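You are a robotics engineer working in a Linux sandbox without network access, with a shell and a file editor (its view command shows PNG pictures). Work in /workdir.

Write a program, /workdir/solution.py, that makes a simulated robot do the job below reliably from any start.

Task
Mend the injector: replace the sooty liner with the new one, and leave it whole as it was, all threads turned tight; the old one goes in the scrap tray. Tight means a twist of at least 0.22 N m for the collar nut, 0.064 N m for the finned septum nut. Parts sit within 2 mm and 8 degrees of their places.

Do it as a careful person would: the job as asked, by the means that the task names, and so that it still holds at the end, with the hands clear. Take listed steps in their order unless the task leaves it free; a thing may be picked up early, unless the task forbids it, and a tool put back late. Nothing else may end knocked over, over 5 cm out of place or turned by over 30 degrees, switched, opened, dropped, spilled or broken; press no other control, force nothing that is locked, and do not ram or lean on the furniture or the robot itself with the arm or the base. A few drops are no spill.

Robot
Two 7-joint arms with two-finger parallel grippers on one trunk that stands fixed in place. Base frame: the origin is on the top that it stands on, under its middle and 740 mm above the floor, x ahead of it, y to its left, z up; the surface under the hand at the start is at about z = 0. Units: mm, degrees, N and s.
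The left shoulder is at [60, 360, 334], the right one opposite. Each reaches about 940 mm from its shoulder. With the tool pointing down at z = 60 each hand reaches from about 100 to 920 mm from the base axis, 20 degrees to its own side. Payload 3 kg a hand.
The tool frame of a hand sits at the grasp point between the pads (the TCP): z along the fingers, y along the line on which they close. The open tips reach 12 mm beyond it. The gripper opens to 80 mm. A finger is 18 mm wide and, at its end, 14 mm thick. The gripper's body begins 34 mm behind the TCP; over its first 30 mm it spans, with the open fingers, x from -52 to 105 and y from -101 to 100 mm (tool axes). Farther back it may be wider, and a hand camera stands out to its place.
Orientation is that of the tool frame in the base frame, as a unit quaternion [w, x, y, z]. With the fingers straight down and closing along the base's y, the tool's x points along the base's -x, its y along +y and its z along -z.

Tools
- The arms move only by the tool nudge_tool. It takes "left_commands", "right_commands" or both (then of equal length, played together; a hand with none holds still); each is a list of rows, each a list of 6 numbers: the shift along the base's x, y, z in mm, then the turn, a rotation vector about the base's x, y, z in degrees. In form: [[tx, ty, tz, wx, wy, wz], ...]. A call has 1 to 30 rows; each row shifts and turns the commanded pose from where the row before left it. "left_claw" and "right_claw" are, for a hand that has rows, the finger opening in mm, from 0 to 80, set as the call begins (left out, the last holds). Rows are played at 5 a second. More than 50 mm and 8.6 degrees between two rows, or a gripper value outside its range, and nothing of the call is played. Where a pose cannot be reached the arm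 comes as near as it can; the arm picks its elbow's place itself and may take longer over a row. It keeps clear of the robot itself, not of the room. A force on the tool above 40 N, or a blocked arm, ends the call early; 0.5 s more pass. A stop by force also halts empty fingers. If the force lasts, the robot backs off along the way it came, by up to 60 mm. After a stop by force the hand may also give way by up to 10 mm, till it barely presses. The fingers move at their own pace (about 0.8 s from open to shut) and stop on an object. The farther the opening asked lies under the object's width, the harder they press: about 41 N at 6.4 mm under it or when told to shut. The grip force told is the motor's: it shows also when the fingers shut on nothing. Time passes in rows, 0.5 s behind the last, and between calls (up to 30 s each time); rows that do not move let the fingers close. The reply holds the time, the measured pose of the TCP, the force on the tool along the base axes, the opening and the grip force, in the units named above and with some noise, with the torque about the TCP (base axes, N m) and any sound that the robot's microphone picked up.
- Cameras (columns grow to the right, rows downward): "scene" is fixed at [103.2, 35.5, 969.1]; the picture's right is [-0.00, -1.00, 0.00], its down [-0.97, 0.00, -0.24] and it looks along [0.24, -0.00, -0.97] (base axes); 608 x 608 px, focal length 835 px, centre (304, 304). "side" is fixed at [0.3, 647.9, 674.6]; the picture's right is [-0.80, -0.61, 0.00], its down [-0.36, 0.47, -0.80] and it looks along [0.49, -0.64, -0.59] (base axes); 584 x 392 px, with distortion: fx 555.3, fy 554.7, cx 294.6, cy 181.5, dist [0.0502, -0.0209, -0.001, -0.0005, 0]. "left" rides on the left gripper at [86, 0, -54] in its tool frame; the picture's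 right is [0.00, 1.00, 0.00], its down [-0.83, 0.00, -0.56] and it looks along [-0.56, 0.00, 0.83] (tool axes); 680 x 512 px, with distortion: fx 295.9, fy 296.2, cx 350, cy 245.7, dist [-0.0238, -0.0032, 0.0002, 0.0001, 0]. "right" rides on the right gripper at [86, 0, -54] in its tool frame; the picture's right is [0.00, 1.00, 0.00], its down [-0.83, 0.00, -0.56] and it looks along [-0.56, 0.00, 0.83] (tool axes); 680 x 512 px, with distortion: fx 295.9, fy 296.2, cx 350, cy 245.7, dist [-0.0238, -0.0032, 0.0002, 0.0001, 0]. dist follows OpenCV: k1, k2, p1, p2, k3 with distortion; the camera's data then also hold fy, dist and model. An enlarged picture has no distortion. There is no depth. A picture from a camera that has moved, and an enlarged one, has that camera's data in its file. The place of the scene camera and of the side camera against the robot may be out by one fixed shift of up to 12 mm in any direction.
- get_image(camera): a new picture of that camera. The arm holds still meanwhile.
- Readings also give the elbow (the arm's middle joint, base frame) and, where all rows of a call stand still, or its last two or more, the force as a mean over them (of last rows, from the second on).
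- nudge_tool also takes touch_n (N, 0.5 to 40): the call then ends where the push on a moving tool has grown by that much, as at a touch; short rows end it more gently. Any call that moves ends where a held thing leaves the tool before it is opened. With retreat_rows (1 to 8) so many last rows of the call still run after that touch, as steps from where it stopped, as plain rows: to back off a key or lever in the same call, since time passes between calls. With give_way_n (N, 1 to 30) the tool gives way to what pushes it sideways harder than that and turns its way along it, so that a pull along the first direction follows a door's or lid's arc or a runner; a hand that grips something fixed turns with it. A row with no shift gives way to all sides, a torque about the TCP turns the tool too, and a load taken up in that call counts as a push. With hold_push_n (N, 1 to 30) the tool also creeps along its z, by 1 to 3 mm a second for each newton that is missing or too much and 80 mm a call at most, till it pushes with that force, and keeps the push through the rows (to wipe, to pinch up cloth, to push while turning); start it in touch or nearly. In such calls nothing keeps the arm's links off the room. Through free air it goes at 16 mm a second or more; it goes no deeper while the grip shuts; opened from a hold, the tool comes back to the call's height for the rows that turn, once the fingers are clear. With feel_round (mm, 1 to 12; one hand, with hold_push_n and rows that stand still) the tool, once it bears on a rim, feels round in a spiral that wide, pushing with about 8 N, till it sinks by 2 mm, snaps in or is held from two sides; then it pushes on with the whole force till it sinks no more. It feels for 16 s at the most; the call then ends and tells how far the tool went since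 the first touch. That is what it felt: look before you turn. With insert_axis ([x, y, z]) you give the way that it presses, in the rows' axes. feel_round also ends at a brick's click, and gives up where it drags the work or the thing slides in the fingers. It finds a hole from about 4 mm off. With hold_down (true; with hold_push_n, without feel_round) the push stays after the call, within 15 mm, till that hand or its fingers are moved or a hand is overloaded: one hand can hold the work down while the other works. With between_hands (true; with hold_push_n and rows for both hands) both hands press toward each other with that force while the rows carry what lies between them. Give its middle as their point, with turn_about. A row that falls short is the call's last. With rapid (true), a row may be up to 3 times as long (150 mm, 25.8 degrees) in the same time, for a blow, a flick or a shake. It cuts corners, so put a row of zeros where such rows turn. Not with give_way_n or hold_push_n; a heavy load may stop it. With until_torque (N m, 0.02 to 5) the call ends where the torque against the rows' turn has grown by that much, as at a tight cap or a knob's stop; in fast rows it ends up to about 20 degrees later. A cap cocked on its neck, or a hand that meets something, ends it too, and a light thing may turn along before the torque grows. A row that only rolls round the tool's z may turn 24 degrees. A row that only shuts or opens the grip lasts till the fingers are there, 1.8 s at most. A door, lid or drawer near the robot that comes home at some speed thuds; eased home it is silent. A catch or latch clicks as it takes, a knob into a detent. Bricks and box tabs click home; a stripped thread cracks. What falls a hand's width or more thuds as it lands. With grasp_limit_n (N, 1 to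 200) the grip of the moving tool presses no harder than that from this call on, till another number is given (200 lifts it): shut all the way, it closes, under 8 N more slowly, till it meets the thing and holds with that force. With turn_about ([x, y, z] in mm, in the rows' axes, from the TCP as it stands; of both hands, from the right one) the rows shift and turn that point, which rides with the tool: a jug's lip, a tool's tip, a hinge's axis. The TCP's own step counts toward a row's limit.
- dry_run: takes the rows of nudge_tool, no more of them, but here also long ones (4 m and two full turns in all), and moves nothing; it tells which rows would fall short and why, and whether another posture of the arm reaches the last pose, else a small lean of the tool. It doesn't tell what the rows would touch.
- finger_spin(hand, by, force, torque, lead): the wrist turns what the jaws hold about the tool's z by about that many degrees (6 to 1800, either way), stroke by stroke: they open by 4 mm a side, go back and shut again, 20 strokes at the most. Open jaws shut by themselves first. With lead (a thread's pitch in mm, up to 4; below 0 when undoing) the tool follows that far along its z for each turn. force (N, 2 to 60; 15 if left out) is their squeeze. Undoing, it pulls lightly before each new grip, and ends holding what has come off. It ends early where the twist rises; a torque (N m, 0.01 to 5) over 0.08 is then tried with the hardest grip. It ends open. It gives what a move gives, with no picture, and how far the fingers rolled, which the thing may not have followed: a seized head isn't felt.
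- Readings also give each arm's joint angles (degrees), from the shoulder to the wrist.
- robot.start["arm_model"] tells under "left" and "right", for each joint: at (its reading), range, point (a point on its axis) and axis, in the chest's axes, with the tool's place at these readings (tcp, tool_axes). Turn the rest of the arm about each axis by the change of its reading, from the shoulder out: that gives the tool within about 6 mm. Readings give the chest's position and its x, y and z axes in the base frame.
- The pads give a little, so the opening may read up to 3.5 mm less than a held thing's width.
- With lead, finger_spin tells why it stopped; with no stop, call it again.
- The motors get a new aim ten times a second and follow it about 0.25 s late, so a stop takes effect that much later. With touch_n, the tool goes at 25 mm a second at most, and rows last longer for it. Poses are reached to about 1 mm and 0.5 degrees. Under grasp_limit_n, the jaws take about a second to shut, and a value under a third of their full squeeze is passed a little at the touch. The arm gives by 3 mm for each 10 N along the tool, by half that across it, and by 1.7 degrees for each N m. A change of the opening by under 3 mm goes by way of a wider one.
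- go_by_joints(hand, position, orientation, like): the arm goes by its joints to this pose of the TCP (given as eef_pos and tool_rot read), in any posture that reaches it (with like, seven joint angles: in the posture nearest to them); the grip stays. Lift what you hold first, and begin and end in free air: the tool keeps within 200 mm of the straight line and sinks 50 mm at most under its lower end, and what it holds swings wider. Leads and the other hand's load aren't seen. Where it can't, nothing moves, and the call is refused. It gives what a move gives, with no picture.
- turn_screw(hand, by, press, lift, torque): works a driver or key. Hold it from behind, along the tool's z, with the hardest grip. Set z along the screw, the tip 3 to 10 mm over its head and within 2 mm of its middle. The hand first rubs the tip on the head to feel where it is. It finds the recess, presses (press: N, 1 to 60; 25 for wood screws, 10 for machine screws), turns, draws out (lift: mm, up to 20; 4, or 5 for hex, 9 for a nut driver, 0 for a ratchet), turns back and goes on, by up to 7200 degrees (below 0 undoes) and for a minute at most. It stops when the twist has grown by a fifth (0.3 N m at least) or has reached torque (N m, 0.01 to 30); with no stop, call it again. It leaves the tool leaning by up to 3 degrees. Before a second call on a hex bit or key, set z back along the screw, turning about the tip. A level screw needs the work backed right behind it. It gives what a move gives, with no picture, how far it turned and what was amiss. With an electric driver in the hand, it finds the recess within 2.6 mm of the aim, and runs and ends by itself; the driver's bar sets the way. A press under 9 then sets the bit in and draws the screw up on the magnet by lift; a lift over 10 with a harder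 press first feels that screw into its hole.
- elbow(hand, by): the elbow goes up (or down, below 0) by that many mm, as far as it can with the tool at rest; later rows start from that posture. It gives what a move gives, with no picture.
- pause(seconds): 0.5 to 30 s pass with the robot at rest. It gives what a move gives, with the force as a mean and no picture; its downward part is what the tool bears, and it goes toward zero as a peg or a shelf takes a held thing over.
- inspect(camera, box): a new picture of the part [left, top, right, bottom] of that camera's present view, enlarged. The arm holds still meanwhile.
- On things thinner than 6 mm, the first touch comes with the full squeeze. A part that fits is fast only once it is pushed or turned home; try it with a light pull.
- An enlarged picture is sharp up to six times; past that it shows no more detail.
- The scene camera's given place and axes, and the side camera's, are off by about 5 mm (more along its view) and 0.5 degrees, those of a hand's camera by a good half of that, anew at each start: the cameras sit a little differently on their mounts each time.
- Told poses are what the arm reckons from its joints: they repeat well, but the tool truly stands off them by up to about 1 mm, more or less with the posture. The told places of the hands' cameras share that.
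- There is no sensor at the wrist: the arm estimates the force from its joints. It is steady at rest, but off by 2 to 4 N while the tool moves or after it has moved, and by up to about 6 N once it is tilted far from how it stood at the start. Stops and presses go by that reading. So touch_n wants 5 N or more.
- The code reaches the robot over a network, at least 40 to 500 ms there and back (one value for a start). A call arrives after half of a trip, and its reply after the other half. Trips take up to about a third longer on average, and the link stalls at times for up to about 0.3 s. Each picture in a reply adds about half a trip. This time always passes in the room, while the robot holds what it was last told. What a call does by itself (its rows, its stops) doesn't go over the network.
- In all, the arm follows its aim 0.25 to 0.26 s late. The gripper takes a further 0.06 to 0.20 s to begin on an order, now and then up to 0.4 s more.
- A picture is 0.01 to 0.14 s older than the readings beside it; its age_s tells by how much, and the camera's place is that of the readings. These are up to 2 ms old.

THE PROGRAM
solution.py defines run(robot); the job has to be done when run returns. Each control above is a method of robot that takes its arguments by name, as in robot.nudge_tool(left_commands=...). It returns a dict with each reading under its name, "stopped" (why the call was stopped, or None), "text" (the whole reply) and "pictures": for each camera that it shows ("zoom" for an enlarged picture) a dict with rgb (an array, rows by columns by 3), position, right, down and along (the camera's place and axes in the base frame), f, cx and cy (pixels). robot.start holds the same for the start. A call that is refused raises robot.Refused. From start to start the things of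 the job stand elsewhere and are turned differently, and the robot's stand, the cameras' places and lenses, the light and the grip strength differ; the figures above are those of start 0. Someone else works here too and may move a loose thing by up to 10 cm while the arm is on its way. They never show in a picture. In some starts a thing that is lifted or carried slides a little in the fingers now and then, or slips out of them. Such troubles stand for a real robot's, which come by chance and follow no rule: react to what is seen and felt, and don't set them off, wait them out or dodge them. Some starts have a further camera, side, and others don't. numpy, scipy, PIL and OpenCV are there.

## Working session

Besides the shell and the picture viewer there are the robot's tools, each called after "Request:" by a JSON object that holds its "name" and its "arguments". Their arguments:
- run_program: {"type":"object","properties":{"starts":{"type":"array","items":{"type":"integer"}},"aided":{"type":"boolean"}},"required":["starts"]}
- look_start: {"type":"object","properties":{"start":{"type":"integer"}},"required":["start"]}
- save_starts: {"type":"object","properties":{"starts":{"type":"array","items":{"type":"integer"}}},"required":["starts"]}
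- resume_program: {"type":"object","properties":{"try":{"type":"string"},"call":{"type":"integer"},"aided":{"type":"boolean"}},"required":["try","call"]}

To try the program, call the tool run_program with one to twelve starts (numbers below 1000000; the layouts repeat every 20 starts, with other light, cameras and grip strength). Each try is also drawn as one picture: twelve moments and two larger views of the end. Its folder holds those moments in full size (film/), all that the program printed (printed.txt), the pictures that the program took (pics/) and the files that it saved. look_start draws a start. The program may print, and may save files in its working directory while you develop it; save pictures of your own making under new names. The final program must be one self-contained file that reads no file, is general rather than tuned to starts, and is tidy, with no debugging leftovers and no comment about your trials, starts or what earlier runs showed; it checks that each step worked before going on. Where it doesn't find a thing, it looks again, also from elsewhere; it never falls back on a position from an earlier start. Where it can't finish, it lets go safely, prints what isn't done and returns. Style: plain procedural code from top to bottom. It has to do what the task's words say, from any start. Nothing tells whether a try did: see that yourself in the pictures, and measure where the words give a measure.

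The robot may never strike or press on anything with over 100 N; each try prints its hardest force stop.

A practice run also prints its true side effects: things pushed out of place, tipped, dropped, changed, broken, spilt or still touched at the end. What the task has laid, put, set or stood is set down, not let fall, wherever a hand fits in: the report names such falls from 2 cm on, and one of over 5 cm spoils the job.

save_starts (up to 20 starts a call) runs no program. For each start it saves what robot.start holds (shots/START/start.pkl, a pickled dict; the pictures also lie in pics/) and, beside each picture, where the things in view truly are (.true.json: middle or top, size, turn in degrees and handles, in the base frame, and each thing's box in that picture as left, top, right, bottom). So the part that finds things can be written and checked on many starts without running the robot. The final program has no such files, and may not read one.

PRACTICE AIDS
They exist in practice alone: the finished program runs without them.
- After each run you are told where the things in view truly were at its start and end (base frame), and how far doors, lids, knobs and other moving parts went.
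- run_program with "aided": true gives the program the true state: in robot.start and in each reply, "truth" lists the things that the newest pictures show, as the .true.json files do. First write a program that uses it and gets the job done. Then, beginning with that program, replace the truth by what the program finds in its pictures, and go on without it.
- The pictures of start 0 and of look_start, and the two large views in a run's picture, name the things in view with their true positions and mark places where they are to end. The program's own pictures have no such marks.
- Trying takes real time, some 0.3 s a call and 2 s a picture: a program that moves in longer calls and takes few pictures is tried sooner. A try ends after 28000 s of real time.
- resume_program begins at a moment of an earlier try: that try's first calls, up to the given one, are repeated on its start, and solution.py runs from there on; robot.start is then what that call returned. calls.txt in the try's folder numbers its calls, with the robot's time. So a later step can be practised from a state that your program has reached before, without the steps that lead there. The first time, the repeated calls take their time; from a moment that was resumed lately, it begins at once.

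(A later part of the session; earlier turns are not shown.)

```bash
cd /workdir && cat dev/rm.py && cat dev/b.sh && cat dev/x6.py && wc -l src/*.py
```

```text
#!/usr/bin/env python3
# rm.py STEP RUN:CALL ... : one traced program that can resume any of several runs (state chosen by the hand's place)
import sys,pickle,base64,zlib,glob,re
step=sys.argv[1]; S={}
for a in sys.argv[2:]:
    if ':' not in a: continue
    run,n=a.split(':'); n=int(n)
    p=[m for m in re.finditer(r'#(\d+) t=\S+ r .*?-> p=(\[.*?\])',open(f'/workdir/runs/{run}/log.txt').read()) if int(m[1])<=n][-1][2]
    S[tuple(eval(p))]=(n,base64.b64encode(zlib.compress(pickle.load(open(f'/workdir/runs/{run}/states.pkl','rb'))[n])))
src=''.join(open(f).read() for f in sorted(glob.glob('/workdir/src/*.py')))+''.join('\n'+open(f).read() for f in sys.argv[2:] if ':' not in f)
src+=f'''
import pickle,base64,zlib
_SS={S!r}
def begin(robot):
    r=robot.start if 'right_eef_pos' in robot.start else robot.pause(seconds=0.5)
    n,b=_SS[min(_SS,key=lambda p:np.linalg.norm(np.array(p)-r['right_eef_pos']))]; _N[0]=n
    state.clear(); state.update(pickle.loads(zlib.decompress(base64.b64decode(b))))
    for k in ('bare','white'): state[k]=np.unpackbits(state[k])[:181*181].reshape(181,181).astype(bool)
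    state.update(robot=robot,reading=r); state.setdefault('failed grips',[])
_job=job
def job():
    step={step!r}
    if step.startswith('['): return [(str(i),f) for i,f in enumerate(eval(step))]
    J=_job(); return J[[f for _,f in J].index(globals()[step]):]
'''+open('/workdir/dev/trace.py').read()
open('/workdir/solution.py','w').write(src); compile(src,'s','exec'); print(list(S))
#!/bin/sh
# b.sh [extra files]: traced build;  b.sh final: the plain program
cd /workdir
if [ "$1" = final ]; then cat src/*.py > solution.py; else cat src/*.py "$@" dev/trace.py > solution.py; fi
python3 -m py_compile solution.py && python3 -m pyflakes solution.py 2>/dev/null | head

import random
def x6():
    random.seed(int(state['reading']['left_eef_pos'][0]*100+position()[1]*10)+_SEED)
    axis=find_nut(); spot=choose_spot('guard'); state['grips']['guard']=(bearing(axis),state['plates']['injector'][1])
    take(axis,104,bearing(axis),50,25); lift(207,50)
    place=spot[0]; u=random.choice([random.uniform(0.4,0.7),random.uniform(0.4,1.4)]); p=position()
    goal=p[:2]+min(u,1)*(place-p[:2])
    if u<1:
        rows=split(np.r_[goal-p[:2],0,0,0,0],35); play(rows[:-1] or [STILL]); play(rows[-1:]+[rows[-1]],claw=reading('opening')+8)
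    else:
        move(goal,p[2]-(u-1)*2*(p[2]-100),pointing(spot[1],random.uniform(-8,8))); release(reading('opening')+8)
    call('pause',seconds=2); print('u=%.2f'%u,np.round(goal).tolist())
    if np.linalg.norm(position()[:2]-axis)>30: state['parked']['guard']=(position()[:2],heading())
    release(80)
_SEED=0
def job(): return [('ready',get_ready),('x',x6),('off',take_guard_off),('on',fit_guard)]
_eg=examine_guard; _flip=[1]
def examine_guard(near):
    p=_eg(near)
    if p is not None and _flip and random.random()<0.5:
        _flip.pop(); print('flipped'); p=p+[0,0,0,180]
    return p
_SEED=1
   77 src/0_head.py
  167 src/1_motion.py
  231 src/2_vision.py
  224 src/3_find.py
  762 src/4_job.py
 1461 total
```

```bash
cd /workdir && cat src/0_head.py src/1_motion.py
```

```text
"""Replace the sooty liner of an injector with the new one and put the injector together again.

Lengths are in mm, angles in degrees, forces in N. A place is x, y in the base frame.
The guard comes off, the collar nut is undone, and the head is lifted off with both nuts on it.
Guard and head wait on the bench while the liners are changed.
"""
import cv2
import numpy as np
from scipy import ndimage
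from scipy.optimize import least_squares, minimize
from scipy.spatial.transform import Rotation

# The robot.
SHOULDERS = {"left": np.array([60.0, 360.0]), "right": np.array([60.0, -360.0])}
FEET = [SHOULDERS["left"], SHOULDERS["right"], np.zeros(2)]
RESTS = {"left": np.array([400.0, 490.0]), "right": np.array([430.0, -430.0])}
REST_HEIGHT = 420
STRAIGHT_DOWN = Rotation.from_matrix(np.diag([-1.0, 1.0, -1.0]))
FINGERTIP = 12
SHOULDER_HEIGHT = 334
WRIST = 210
# Points on the hand, in its own axes: the bar that carries the fingers, the camera's spine across it, and the wrist.
HAND_BODY = np.array([(x, y, z) for x in (-26, -9, 9, 26) for y in range(-104, 105, 13) for z in (-34, -67, -100)]
                     + [(x, y, z) for x in range(-52, 105, 13) for y in (-18, 0, 18) for z in (-40, -70, -100)]
                     + [(x, y, z) for x in (-55, 0, 55) for y in (-55, 0, 55) for z in range(-130, -281, -30)])
CARRY_HEIGHT = 215
STILL = [0.0] * 6
TRIES = 4

# Heights on the whole injector.
NUT_TOP = 131
GUARD_TOP = 114
GUARD_FOOT = 40
HEAD_FOOT = 80
NECK_TOP = 84
LINER_TOP = 100
# The nuts: the twists (N m) at which they are tight, the collar's width, and the keys' play to either side.
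COLLAR_TWIST = 0.22
SEPTUM_TWIST = 0.064
COLLAR_WIDTH = 33
KEY_PLAY = 8.5
# The liner: its size, the middle of its band below its top, and its top while in the stand.
LINER_LENGTH = 78
LINER_WIDTH = 6.3
BAND_DEPTH = 7
STAND_LINER_TOP = 86.5
STAND_TOP = 42
TRAY_FLOOR = 4
# Parts that wait on the bench: width, height of the top there, grip below the top, grip force.
PARTS = {"guard": (50, GUARD_TOP - GUARD_FOOT, 10, 25), "head": (30, NUT_TOP - HEAD_FOOT, 5, 20)}
# Rings round the guard's axis, which runs along x from its foot to its chamfered top.
GUARD_RINGS = np.array([(way, radius * np.cos(angle), radius * np.sin(angle))
                        for way, radius in ((-37, 25), (35, 25), (37, 23)) for angle in np.radians(range(0, 360, 6))])
# Grips that stand a lying guard up: the hand's heading counted from the guard's top, its tilt before and after.
RIGHTINGS = [(0, 40, -35), (180, -10, 65), (180, -20, 55), (0, 30, -45)]
# The room asked for the hand at a stray part, beside and above other things: ample first, then less and less.
ROOMS = [(22, 3), (14, 0), (8, -3)]

# Tints relative to the mat's: red, blue, tolerance, and for some the greatest lightness.
COLOURS = {"mat": (0.0, -0.02, 0.14), "grey": (0.19, 0.14, 0.11), "black": (0.21, 0.14, 0.12, -0.3),
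           "navy": (0.08, 0.31, 0.12), "yellow": (0.42, -0.85, 0.3), "green": (-0.8, -0.3, 0.68),
           "orange": (0.55, -0.5, 0.19)}
# What shows as a rectangle from above: length, width, height, colour, least score.
PLATES = {"injector": (140, 110, 6, "navy", 0.42), "stand": (110, 90, 6, "grey", 0.62),
          "tray": (130, 100, 18, "yellow", 0.5), "guard": (74, 50, 25, "black", 0.58)}
PLATE_TOPS = {"injector": 14, "stand": 10, "tray": 22}
# Dark openings: radius, rings (inner radius, outer radius, weight), least score.
OPENINGS = {"nut": (1.5, [(0, 1.1, -1), (2.5, 13, 1), (17, 21, -0.3)], 0.45),
            "bore": (3.5, [(0, 3, -1), (4.3, 6, 0.6), (8, 11, 0.4)], 0.7),
            "guard": (17.5, [(0, 15, -1), (19, 23, 0.5), (28, 34, 0.5)], 0.7),
            "upturned guard": (21.7, [(14, 20, -1), (23, 25, 0.5), (28, 34, 0.5)], 0.8)}
# The map of the bench.
MAP_MIDDLE = np.array([300.0, 0.0])
MAP_STEP = 5
MAP_PLACES = MAP_MIDDLE + MAP_STEP * np.dstack(np.meshgrid(np.arange(-90, 91), np.arange(-90, 91)))

state = {}


# ---------------------------------------------------------------- moving

def call(control, **arguments):
    reply = getattr(state["robot"], control)(**arguments)
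    if "right_eef_pos" in reply:
        state["reading"] = reply
    return reply


def reading(name):
    return state["reading"][state["hand"] + "_" + name]


def position():
    return np.array(reading("eef_pos"), float)


def attitude():
    return Rotation.from_quat(np.roll(reading("tool_rot"), -1))


def direction(angle):
    return np.array([np.cos(np.radians(angle)), np.sin(np.radians(angle))])


def angle_of(vector):
    return np.degrees(np.arctan2(vector[1], vector[0]))


def wrap(angle, period=360):
    return (angle + period / 2) % period - period / 2


def heading():
    """The way that the hand's camera faces."""
    return angle_of(attitude().apply([-1, 0, 0]))


def bearing(place):
    """The easiest heading at a place: away from the shoulder."""
    return angle_of(place - SHOULDERS[state["hand"]])


def pointing(yaw, tilt=None):
    """Fingers down at a heading. A tilt lifts the camera's side; if none is named, that of the work in hand holds."""
    return Rotation.from_euler("ZY", [yaw, state["tilt"] if tilt is None else tilt], degrees=True) * STRAIGHT_DOWN


def winding(point, rotation):
    """The heading of a pose, counted on from the bearing there by the way that the wrist can turn."""
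    middling = bearing(point[:2]) + 45
    return middling + wrap(angle_of(rotation.apply([-1, 0, 0])) - middling)


def steps_through(poses):
    """The shifts and turns that lead from the present pose through others, each a position and a rotation."""
    steps, point, rotation = [], position(), attitude()
    for next_point, next_rotation in poses:
        turn = winding(next_point, next_rotation) - winding(point, rotation)
        if abs(turn) > 150:
            steps.append(np.array([0, 0, 0, 0, 0, turn - 100 * np.sign(turn)]))
            rotation = Rotation.from_rotvec(steps[-1][3:], degrees=True) * rotation
        steps.append(np.append(next_point - point, (next_rotation * rotation.inv()).as_rotvec(degrees=True)))
        point, rotation = next_point, next_rotation
    return steps


def split(step, pace):
    count = int(max(1, np.ceil(np.linalg.norm(step[:3]) / pace), np.ceil(np.linalg.norm(step[3:]) / 8)))
    return [step / count] * count


def in_reach(poses):
    rows = [step.tolist() for step in steps_through(poses)]
    return "fall short" not in call("dry_run", **{state["hand"] + "_commands": rows})["text"]


def play(rows, claw=None, may_jam=False, **options):
    """Play rows; returns None, or what ended them: "touch", "slip" or "reach". Raises at an unforeseen overload."""
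    hand = state["hand"]
    if claw is not None:
        options[hand + "_claw"] = claw
    for first in range(0, len(rows), 30):
        options[hand + "_commands"] = [[float(value) for value in row] for row in rows[first:first + 30]]
        reply = call("nudge_tool", **options)
        stopped = reply["stopped"] or ""
        if "left the tool" in stopped:
            return "slip"
        if stopped and (may_jam or "touch_n" in options):
            return "touch"
        if stopped:
            raise RuntimeError("the arm was stopped: " + stopped)
        if "out of reach" in reply["text"]:
            return "reach"
    return None


def move(place, height, rotation=None, pace=35, **options):
    """Go straight to a pose; where the arm falls short, try again with the elbow elsewhere."""
    target = (np.append(place, height), attitude() if rotation is None else rotation)
    for elbow_lift in (0, 200, -120):
        if elbow_lift:
            call("elbow", hand=state["hand"], by=elbow_lift)
        outcome = play([row for step in steps_through([target]) for row in split(step, pace)], **options)
        if outcome != "reach":
            break
    return outcome


def rise(height, pace=25):
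    return move(position()[:2], height, pace=pace)


def travel(place, height, yaw, claw=None):
    """Go through free air: up first, down last. False if the held thing slipped out on the way."""
    legs = [(place, height)]
    if position()[2] < height - 10:
        legs.insert(0, (position()[:2], height))
    elif position()[2] > height + 10 and np.linalg.norm(position()[:2] - place) > 40:
        legs.insert(0, (place, position()[2]))
    for index, (leg_place, leg_height) in enumerate(legs):
        rising = index == 0 and leg_height > position()[2] + 10
        if move(leg_place, leg_height, None if rising and len(legs) > 1 else pointing(yaw), claw=claw) == "slip":
            return False
    if np.linalg.norm(position() - np.append(place, height)) > 12:
        raise RuntimeError("the hand can't reach the place it needs")
    return True


def lower(place, heights, yaw, touch=6):
    """Feel down through the heights, steering back onto the place each time; returns what ended it early."""
    for height in heights:
        outcome = move(place, height, pointing(yaw), pace=5, touch_n=touch)
        if outcome:
            return outcome
    return None


def roll(angle, first_rows=(), **options):
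    """Turn the hand about the upright, anticlockwise from above."""
    count = int(np.ceil(abs(angle) / 23)) or 1
    return play(list(first_rows) + [[0, 0, 0, 0, 0, angle / count]] * count, **options)


def grip(force):
    play([STILL], claw=0, grasp_limit_n=force)


def release(opening):
    play([STILL], claw=opening)


def holding(width):
    return width - 3.5 < reading("opening") < width + 2 and reading("gripper_force") > 1.5


def rest(hand):
    """Send a hand up and out of the way."""
    worker, state["hand"] = state["hand"], hand
    rise(REST_HEIGHT if position()[2] > 250 else 250, 45)
    rotation = pointing(bearing(RESTS[hand]), 0)
    if move(RESTS[hand], REST_HEIGHT, rotation, pace=45) == "reach":
        call("go_by_joints", hand=hand, position=np.append(RESTS[hand], REST_HEIGHT).tolist(),
             orientation=np.roll(rotation.as_quat(), 1).tolist(), like=state["robot"].start[hand + "_joint angles"])
    state["hand"] = worker
```

```bash
cd /workdir && cat src/2_vision.py src/3_find.py
```

```text
# ---------------------------------------------------------------- reading pictures

def make_view(picture):
    """A picture as tints (log red/green, log blue/green, log green) with its camera's geometry."""
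    logs = np.log(cv2.GaussianBlur(picture["rgb"].astype(np.float32), (0, 0), 1.0) + 4)
    return {"tint": np.dstack([logs[..., 0] - logs[..., 1], logs[..., 2] - logs[..., 1], logs[..., 1]]),
            "position": np.array(picture["position"], float),
            "axes": np.array([picture["right"], picture["down"], picture["along"]], float),
            "f": picture["f"],
            "centre": np.array([picture["cx"], picture["cy"]]) - 0.5}


def to_pixels(view, points):
    local = (points - view["position"]) @ view["axes"].T
    return view["centre"] + view["f"] * local[..., :2] / np.maximum(local[..., 2:], 1.0)


def to_plane(view, pixel, height):
    """The x, y where a pixel's ray meets a level plane."""
    ray = np.append((pixel - view["centre"]) / view["f"], 1.0) @ view["axes"]
    return (view["position"] + ray * (height - view["position"][2]) / min(ray[2], -1e-3))[:2]


def tints_at(view, points):
    """The tints seen at a two-dimensional array of points; NaN outside the picture."""
    pixels = to_pixels(view, points).astype(np.float32)
    return cv2.remap(view["tint"], pixels[..., 0], pixels[..., 1], cv2.INTER_LINEAR, borderValue=(np.nan,) * 3)


def square(half, step):
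    """Offsets x, y of a square grid."""
    count = int(half / step)
    line = np.arange(-count, count + 1) * float(step)
    return np.dstack(np.meshgrid(line, line))


def level(places, height):
    return np.concatenate([places, np.full(places.shape[:-1] + (1,), float(height))], axis=-1)


def mat_tint(view):
    """The tint of the bench mat, which is the greenest large surface in front of the robot."""
    tints = tints_at(view, level(MAP_PLACES, 0))
    in_front = np.all(abs(MAP_PLACES - [250, 0]) <= [150, 300], axis=-1)
    tints = tints[(in_front | state["bare"]) & np.isfinite(tints[..., 0])]
    low, high = np.percentile(tints[:, 0], [10, 45])
    return np.median(tints[(tints[:, 0] >= low) & (tints[:, 0] <= high)], axis=0)


def coloured(tints, colour):
    red, blue, tolerance, lightness = (COLOURS[colour] + (np.inf,))[:4]
    return (np.hypot(tints[..., 0] - red, tints[..., 1] - blue) < tolerance) & (tints[..., 2] < lightness)


def best_match(image, kernel, allowed):
    """The highest response of a kernel among the allowed cells, and that cell."""
    response = cv2.filter2D(image.astype(np.float32), -1, kernel.astype(np.float32), borderType=cv2.BORDER_CONSTANT)
    response[~allowed] = -np.inf
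    cell = np.unravel_index(np.argmax(response), response.shape)
    return response[cell], cell


def match_plate(view, name, near, reach, step, angles):
    height, colour = PLATES[name][2:4]
    places = square(reach + 110, step) + near
    tints = tints_at(view, level(places, height))
    grounds = ("mat", "navy", "yellow") if name == "guard" else ("mat",)
    image = coloured(tints, colour).astype(float) - np.any([coloured(tints, ground) for ground in grounds], axis=0)
    allowed = np.linalg.norm(places - near, axis=-1) <= reach
    for foot in FEET:
        allowed &= np.linalg.norm(places - foot, axis=-1) > 110
    offsets = square(110, step)
    best = (-np.inf, near, 0.0)
    for angle in angles:
        beyond = beyond_plate(offsets, name, angle)
        inside = np.clip(-beyond / step + 0.5, 0, 1) * (beyond > -30)
        around = np.clip(beyond / step + 0.5, 0, 1) * (beyond < 14)
        score, cell = best_match(image, (inside / inside.sum() - around / around.sum()) / 2, allowed)
        if score > best[0]:
            best = (score, places[cell], float(angle))
    return best


def find_plate(view, name, near, reach):
    """The middle and the heading of the long side of a rectangular plate on the mat, or None."""
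    score, middle, angle = match_plate(view, name, near, reach, 4, range(0, 180, 6))
    if score < PLATES[name][4]:
        return None
    return match_plate(view, name, middle, 8, 1, angle + np.arange(-6, 7))[1:]


def find_patch(view, mask, near, height, reach, areas):
    """The place of the patch in a mask that has a fitting area (mm2) and lies nearest, or None."""
    count, _, stats, middles = cv2.connectedComponentsWithStats(mask.astype(np.uint8))
    found = None
    for index in range(1, count):
        place = to_plane(view, middles[index], height)
        depth = (np.append(place, height) - view["position"]) @ view["axes"][2]
        area = stats[index, cv2.CC_STAT_AREA] * (depth / view["f"]) ** 2
        if areas[0] < area < areas[1] and np.linalg.norm(place - near) < reach:
            found, reach = place, np.linalg.norm(place - near)
    return found


def fit_dark_circle(view, middle, height, radius):
    """Fit the rim of a dark disc; returns its middle, or None if the rim isn't that circle."""
    spokes = np.array([direction(angle) for angle in range(0, 360, 6)])
    play = min(0.5 * radius, 3.0)
    radii = np.linspace(radius - play, radius + play, 61)
    for _ in range(2):
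        light = np.exp(tints_at(view, level(middle + spokes[:, None] * radii[:, None], height))[..., 2] / 2)
        slope = np.nan_to_num(ndimage.gaussian_filter1d(light, 3, axis=1, order=1, mode="nearest"))
        rim = radii[np.argmax(slope, axis=1)]
        fit = least_squares(lambda p: spokes @ p[:2] + p[2] - rim, [0, 0, radius], loss="cauchy", f_scale=play / 10)
        middle = middle + fit.x[:2]
    if np.mean(abs(fit.fun) < play / 4) < 0.6 or abs(fit.x[2] - radius) > 0.7 * play:
        return None
    return middle


def find_opening(view, name, near, height, reach):
    """The middle of a round dark opening, told from others by the rings that surround it, or None."""
    radius, rings, least = OPENINGS[name]
    step = max(radius / 6, reach / 150)
    places = square(reach + rings[-1][1], step) + near
    tints = tints_at(view, level(places, height))
    image = coloured(tints, "green") if name == "nut" else np.nan_to_num(np.clip(tints[..., 2], -2.2, 0.3))
    distance = np.linalg.norm(square(rings[-1][1], step), axis=-1)
    kernel = np.zeros(distance.shape)
    for inner, outer, weight in rings:
        ring = (distance >= inner) & (distance <= outer)
        kernel += weight * ring / ring.sum()
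    score, cell = best_match(image, kernel, np.linalg.norm(places - near, axis=-1) <= reach)
    return fit_dark_circle(view, places[cell], height, radius) if score > least else None


def find_band(view, near, top, reach):
    """The axis of an upright new liner, told by its blue band, whose near side is what shows."""
    red, blue = view["tint"][..., 0], view["tint"][..., 1]
    place = find_patch(view, (blue - red > 0.8) & (red < 0), near, top - BAND_DEPTH, reach, (6, 80))
    if place is None:
        return None
    return place + np.pi / 8 * LINER_WIDTH * direction(angle_of(place - view["position"][:2]))


def find_rod(view, near, reach, height):
    """The contrast, middle and heading of what looks most like a liner lying at that height."""
    places = square(reach + 50, 1) + near
    tints = np.nan_to_num(tints_at(view, level(places, height)))
    image = (tints @ [1, 0.5, -0.1]).astype(np.float32)
    offsets, best = square(42, 1), (-np.inf, near, 0.0)
    for angle in range(0, 180, 3):
        along, across = abs(offsets @ direction(angle)), offsets @ direction(angle + 90)
        strips = [np.clip(2.5 - abs(across - shift), 0, 1) * (along < LINER_LENGTH / 2) for shift in (0, -7, 7)]
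        rod, left, right = (cv2.filter2D(image, -1, (strip / strip.sum()).astype(np.float32)) for strip in strips)
        contrast = np.where(np.linalg.norm(places - near, axis=-1) <= reach, rod - np.maximum(left, right), -np.inf)
        cell = np.unravel_index(np.argmax(contrast), contrast.shape)
        if contrast[cell] > best[0]:
            best = (contrast[cell], places[cell], float(angle))
    return best


def guard_shows(view, axis):
    """Whether the guard's black rim stands round the injector's axis."""
    towards = angle_of(view["position"][:2] - axis)
    rim = np.array([[axis + 22 * direction(towards + angle) for angle in range(-60, 61, 5)]])
    return np.mean(coloured(tints_at(view, level(rim, GUARD_TOP)), "black")) > 0.7


def outline_contrast(view, pose, gap):
    """How much lighter it is a gap outside than a gap inside the outline of a lying guard.
    Its pose is x, y, z of its middle, and the heading and the rise of the way to its top."""
    points = pose[:3] + Rotation.from_euler("ZY", [pose[3], -pose[4]], degrees=True).apply(GUARD_RINGS)
    corners = cv2.convexHull(to_pixels(view, points).astype(np.float32))[:, 0]
    corners = np.vstack([corners, corners[0]])
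    ways = np.append(0, np.cumsum(np.linalg.norm(np.diff(corners, axis=0), axis=1)))
    edge = np.array([np.interp(np.arange(300) / 300 * ways[-1], ways, corners[:, axis]) for axis in (1, 0)])
    outward = (np.roll(edge, 1, axis=1) - np.roll(edge, -1, axis=1))[::-1] * [[1], [-1]]
    outward *= gap * view["f"] / np.linalg.norm(pose[:3] - view["position"]) / np.linalg.norm(outward, axis=0)
    outside, inside = (ndimage.map_coordinates(view["tint"][..., 2], edge + side * outward, order=1, mode="nearest")
                       for side in (1, -1))
    return np.mean(np.tanh((outside - inside) / 0.3))


def fit_lying_guard(views, guesses, gaps):
    """Bring a lying guard's outline onto the pictures, ever more finely; the contrast and the pose from the best guess."""
    fits = []
    for pose in guesses:
        for gap in gaps:
            fit = minimize(lambda guess: -np.mean([outline_contrast(view, guess, gap) for view in views]), pose,
                           method="Nelder-Mead", options={"initial_simplex": pose + gap * np.eye(6, 5, -1) * [1, 1, 1, 2, 2],
                                                          "xatol": 0.05, "fatol": 1e-4})
            pose = fit.x
        fits.append(fit)
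    best = min(fits, key=lambda fit: fit.fun)
    return -best.fun, best.x


def lying_guard(views, near):
    """The pose of the guard where it lies flat or leans on something near a place, or None."""
    sightings = [found for found in (find_plate(view, "guard", near, 35) for view in views) if found is not None]
    if not sightings:
        return None
    middle = np.mean([place for place, _ in sightings], axis=0)
    guesses = [np.r_[middle, 25 + abs(slope) / 2, angle, slope] for _, angle in sightings for slope in (0, 25, -25)]
    _, pose = fit_lying_guard(views, guesses, (5, 2))
    contrast, pose = fit_lying_guard(views, [pose, pose * [1, 1, 1, 1, -1] + [0, 0, 0, 180, 0]], (1, 0.4))
    return pose if contrast > 0.35 and 20 < pose[2] < 60 else None


def hanging_tip(view):
    """How far to the left of and below the hand the held glass liner's end shows; None unless mat lies behind it."""
    step = 0.15
    y, z = np.meshgrid(np.arange(-14, 14, step), np.arange(45, 112, step))
    upright = pointing(heading(), 0)
    tints = tints_at(view, position() + np.dstack([0 * y, y, z]) @ upright.as_matrix().T)
    eye = upright.inv().apply(view["position"] - position())
    stretch = (LINER_LENGTH - eye[2]) / eye[0]
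    across, along = np.moveaxis(square(12, step), -1, 0)
    beyond = np.hypot(across, np.maximum(along, 0) / stretch) - LINER_WIDTH / 2
    inside, around = (beyond < 0) & (beyond > -1.5), (beyond > 0) & (beyond < 1.5)
    weight = np.where(along > 0, 2.5, 1.0)
    kernel = inside * weight / (inside * weight).sum() - around * weight / (around * weight).sum()
    score, cell = best_match(np.nan_to_num(tints[..., 2] + 1.5 * tints[..., 0]), kernel, (abs(y) < 6) & (abs(z - 78) < 20))
    gap = np.hypot(y - y[cell], np.maximum(z - z[cell], 0) / stretch)
    behind = (gap > 4.2) & (gap < 6.5) & (z > z[cell] - 12)
    if score < 0.08 or np.mean(coloured(tints, "mat")[behind]) < 0.9:
        return None
    return y[cell], z[cell]


# ---------------------------------------------------------------- looking and planning

def look(point=None, half=30, camera=None):
    """A new view from a camera (the working hand's if none is named): whole, or enlarged round a point."""
    camera = camera or state["hand"]
    size, focus, centre = state["lenses"][camera]
    corner, span = np.zeros(2), size
    if point is not None:
        offset, axes = state["mounts"][camera]
        local = axes @ (attitude().inv().apply(point - position()) - offset)
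        span = size * np.clip(2 * half * focus / local[2] / size[1], 1 / 6, 1)
        corner = np.clip(centre + focus * local[:2] / local[2] - span / 2, 0, size - span)
    box = [int(value) for value in np.append(corner, corner + span)]
    view = make_view(call("inspect", camera=camera, box=box)["pictures"]["zoom"])
    if camera not in state["mats"]:
        state["mats"][camera] = mat_tint(view)
    view["tint"] -= state["mats"][camera]
    if camera in state["mount errors"]:
        shift, turn = state["mount errors"][camera]
        view["position"] += attitude().apply(shift)
        view["axes"] = Rotation.from_rotvec(attitude().apply(turn), degrees=True).apply(view["axes"])
    return view


def calibrate(place, height):
    """Find how the hand's camera truly sits, by sighting the septum nut's hole from all round."""
    yaw, rays = bearing(place), []
    for above, ahead, offsets in ((85, 25, (0, 110, -70)), (28, 0, (-70, 20, 110))):
        for offset in offsets:
            if offset == offsets[0]:
                travel(place + ahead * direction(yaw), height + above, yaw + offset)
            else:
                roll(offset - wrap(heading() - yaw))
            view = look(np.append(place, height))
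            hole = find_opening(view, "nut", place, height, 20)
            if hole is not None:
                rays.append((view["position"], np.append(hole, height) - view["position"], attitude()))
    roll(wrap(yaw - heading()))
    if len(rays) < 4:
        raise RuntimeError("the septum nut doesn't show well enough")

    def misses(guess):
        gaps = [guess[:3] / 4, guess[3:6] / 0.35, [(guess[8] - height) / 0.7]]
        for origin, ray, rotation in rays:
            ray = Rotation.from_rotvec(rotation.apply(guess[3:6]), degrees=True).apply(ray / np.linalg.norm(ray))
            gaps.append(np.cross(guess[6:] - origin - rotation.apply(guess[:3]), ray) / 0.15)
        return np.concatenate(gaps)

    guess = least_squares(misses, np.r_[np.zeros(6), place, height], loss="soft_l1", f_scale=2).x
    state["mount errors"][state["hand"]] = (guess[:3], guess[3:6])


def wide_views():
    """Views of the whole bench, from one viewpoint after another."""
    viewpoints = [("scene", None), ("scene", "rest"), ("side", None), ("right", (330, -130)), ("right", (330, 130))]
    for camera, vantage in viewpoints:
        if camera not in state["lenses"]:
            continue
        if vantage == "rest":
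            rest("left")
            rest("right")
        elif vantage is not None:
            travel(np.array(vantage, float), 380, 0)
        yield look(camera=camera)


def survey(names):
    """Find plates anywhere on the bench."""
    missing = list(names)
    for view in wide_views():
        for name in list(missing):
            found = find_plate(view, name, MAP_MIDDLE, 450)
            if found is not None:
                state["plates"][name] = found
                missing.remove(name)
        note_bench(view)
        if not missing:
            return
    raise RuntimeError("can't find the " + " and the ".join(missing))


def sight(name):
    """Find a plate afresh, from where the hand is or else from farther off; whether it still lay where it was known."""
    place, view = state["plates"][name][0], look()
    note_bench(view)
    found = find_plate(view, name, place, 150)
    if found is None:
        rest(state["hand"])
        survey([name])
        return False
    state["plates"][name] = found
    return np.linalg.norm(found[0] - place) < 25


def visit(name, height, ahead=30):
    """Hover over a plate, wherever it now is. Returns its middle, or None if the held thing slipped out."""
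    for _ in range(TRIES):
        place = state["plates"][name][0]
        if not travel(place + ahead * direction(bearing(place)), height, bearing(place)):
            return None
        if sight(name):
            return state["plates"][name][0]
    raise RuntimeError("can't find the " + name)


def pinpoint(name, near, height, reach=15):
    """Find an opening or the new liner's band close up; against glare, try from other sides. None if it isn't there."""
    yaw, hover = heading(), position()[2]
    for offset in (0, 40, -40):
        if offset and move(near + 30 * direction(yaw + offset), hover, pointing(yaw + offset)) == "slip":
            return None
        view = look(np.append(near, height), reach + (35 if name == "guard" else 15))
        found = find_band(view, near, height, reach) if name == "band" else find_opening(view, name, near, height, reach)
        if found is not None:
            return found
    return None


def note_bench(view):
    """Add to the map where a view shows bare mat, and where a white sheet."""
    tints = tints_at(view, level(MAP_PLACES, 0))
    state["bare"] |= coloured(tints, "mat")
    state["white"] |= coloured(tints, "grey") & (tints[..., 2] > 0.3)


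def distances(place):
    """How far each cell of the map is from a place."""
    return np.linalg.norm(MAP_PLACES - place, axis=-1)


def furniture():
    """The map's cells that hold something other than mat and the things of the job."""
    taken = ~ndimage.binary_opening(ndimage.binary_closing(state["bare"]), iterations=2)
    for place in state["first seen"]:
        taken &= distances(place) > 100
    return taken


def skyline(parked, margin=22):
    """How high things may stand within a margin of each cell of the map: the leaflet leans back, boxes rise at once.
    The robot's own feet are left out, as the arm keeps clear of them by itself."""
    taken = furniture() & (np.min([distances(foot) for foot in FEET], axis=0) > 170)
    sheet = ndimage.maximum_filter(ndimage.uniform_filter(state["white"].astype(float), 13) > 0.4, 19)
    leaning = 2 * MAP_STEP * np.cumsum(taken & sheet, axis=1)
    upright = 100 + MAP_STEP * ndimage.distance_transform_edt(taken)
    spread = (2 * (margin // 4) + 1, 2 * (margin // 10) + 1)
    heights = ndimage.maximum_filter(np.minimum(np.where(sheet, leaning, upright) * taken, 270), spread)
    injector = state["plates"]["injector"][0]
    injector_top = (NUT_TOP, LINER_TOP, NECK_TOP)[len(parked)]
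    posts = [(injector, 17, injector_top), (injector, 35, GUARD_FOOT), (state["plates"]["stand"][0], 12, state["stand top"])]
    posts += [(place, PARTS[name][0] / 2, PARTS[name][1]) for name, (place, _) in parked.items()]
    for name, (place, angle) in state["plates"].items():
        heights = np.maximum(heights, PLATE_TOPS[name] * (beyond_plate(MAP_PLACES - place, name, angle) < margin / 3))
    for place, radius, top in posts:
        heights = np.maximum(heights, top * (distances(place) < radius + margin))
    return heights


def headroom(pose, heights, body=HAND_BODY):
    """How far the hand's body stays above what stands on the bench."""
    points = pose[0] + pose[1].apply(body)
    cells = np.clip(np.rint((points[:, :2] - MAP_PLACES[0, 0]) / MAP_STEP), 0, len(heights) - 1).astype(int)
    return np.min(points[:, 2] - heights[cells[:, 1], cells[:, 0]])


def wrist_room(pose):
    """How far the wrist is from where the arm folds up, is stretched or meets the other one.
    These bounds are soft, so what goes beyond them counts for little."""
    wrist = pose[0] - pose[1].apply([0, 0, WRIST])
    spans = {hand: np.linalg.norm(wrist - np.append(shoulder, SHOULDER_HEIGHT)) for hand, shoulder in SHOULDERS.items()}
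    room = min(min(spans.values()) - 305, 750 - spans[state["hand"]])
    return max(room, room / 35)


def best_path(paths, heights, least=-np.inf, body=HAND_BODY):
    """The index of the first path (a list of poses) in reach that leaves the hand room enough, else of the least cramped.
    None if even that leaves less than the least."""
    rooms = np.array([min(min(headroom(pose, heights, body), wrist_room(pose), 10) for pose in path) for path in paths])
    return next((index for index in np.argsort(-rooms, kind="stable")[:25] if rooms[index] >= least and in_reach(paths[index])), None)


def beyond_plate(offsets, name, angle):
    """How far points, given from a plate's middle, lie outside its outline."""
    length, width = PLATES[name][:2]
    return np.maximum(abs(offsets @ direction(angle)) - length / 2, abs(offsets @ direction(angle + 90)) - width / 2)


def floor_at(place):
    """The height on which a thing stands at a place: the mat's, or that of the injector's plate."""
    middle, angle = state["plates"]["injector"]
    return PLATE_TOPS["injector"] if beyond_plate(place - middle, "injector", angle) < 12 else 0


def find_standing(view, name, near, reach):
    """The axis of the guard, upright or upturned as named, where it stands on the mat or the injector's plate; or None."""
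    for floor in (0, PLATE_TOPS["injector"]):
        place = find_opening(view, name, near, floor + PARTS["guard"][1], reach)
        if place is not None and floor_at(place) == floor:
            return place
    return None


def parking_spots(name, parked, margin):
    """Bare places for the guard or the head, each with a heading that leaves the hand that margin; the best first."""
    injector, stand, tray = (state["plates"][plate][0] for plate in ("injector", "stand", "tray"))
    share = np.clip((MAP_PLACES - stand) @ (injector - stand) / np.sum((injector - stand) ** 2), 0, 1)
    gaps = [MAP_STEP * ndimage.distance_transform_edt(~furniture()) - 42,
            distances(stand + share[..., None] * (injector - stand)) - 65,
            distances(FEET[2]) - 150, distances(SHOULDERS["right"]) - 290, distances(SHOULDERS["left"]) - 230]
    gaps += [beyond_plate(MAP_PLACES - place, plate, angle) - 42 for plate, (place, angle) in state["plates"].items()]
    gaps += [distances(place) - 90 for place, _ in parked.values()]
    gap = np.min(gaps, axis=0)
    cost = distances(injector) - 4 * np.minimum(gap, 20)
    for place, wanted, weight in ((tray, 180, 2), (SHOULDERS["right"], 380, 1), (SHOULDERS["left"], 330, 1), (FEET[2], 220, 2)):
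        cost += weight * np.maximum(wanted - distances(place), 0)
    free = gap[::2, ::2] > 0
    heights, (_, top, depth, _) = skyline(parked), PARTS[name]
    for place in MAP_PLACES[::2, ::2][free][np.argsort(cost[::2, ::2][free])]:
        for yaw in bearing(place) + np.array([0, -25, 25, -50, 50, 75]):
            if headroom((np.append(place, top - depth), pointing(yaw, 0)), heights) > margin:
                yield place, yaw
                break
```

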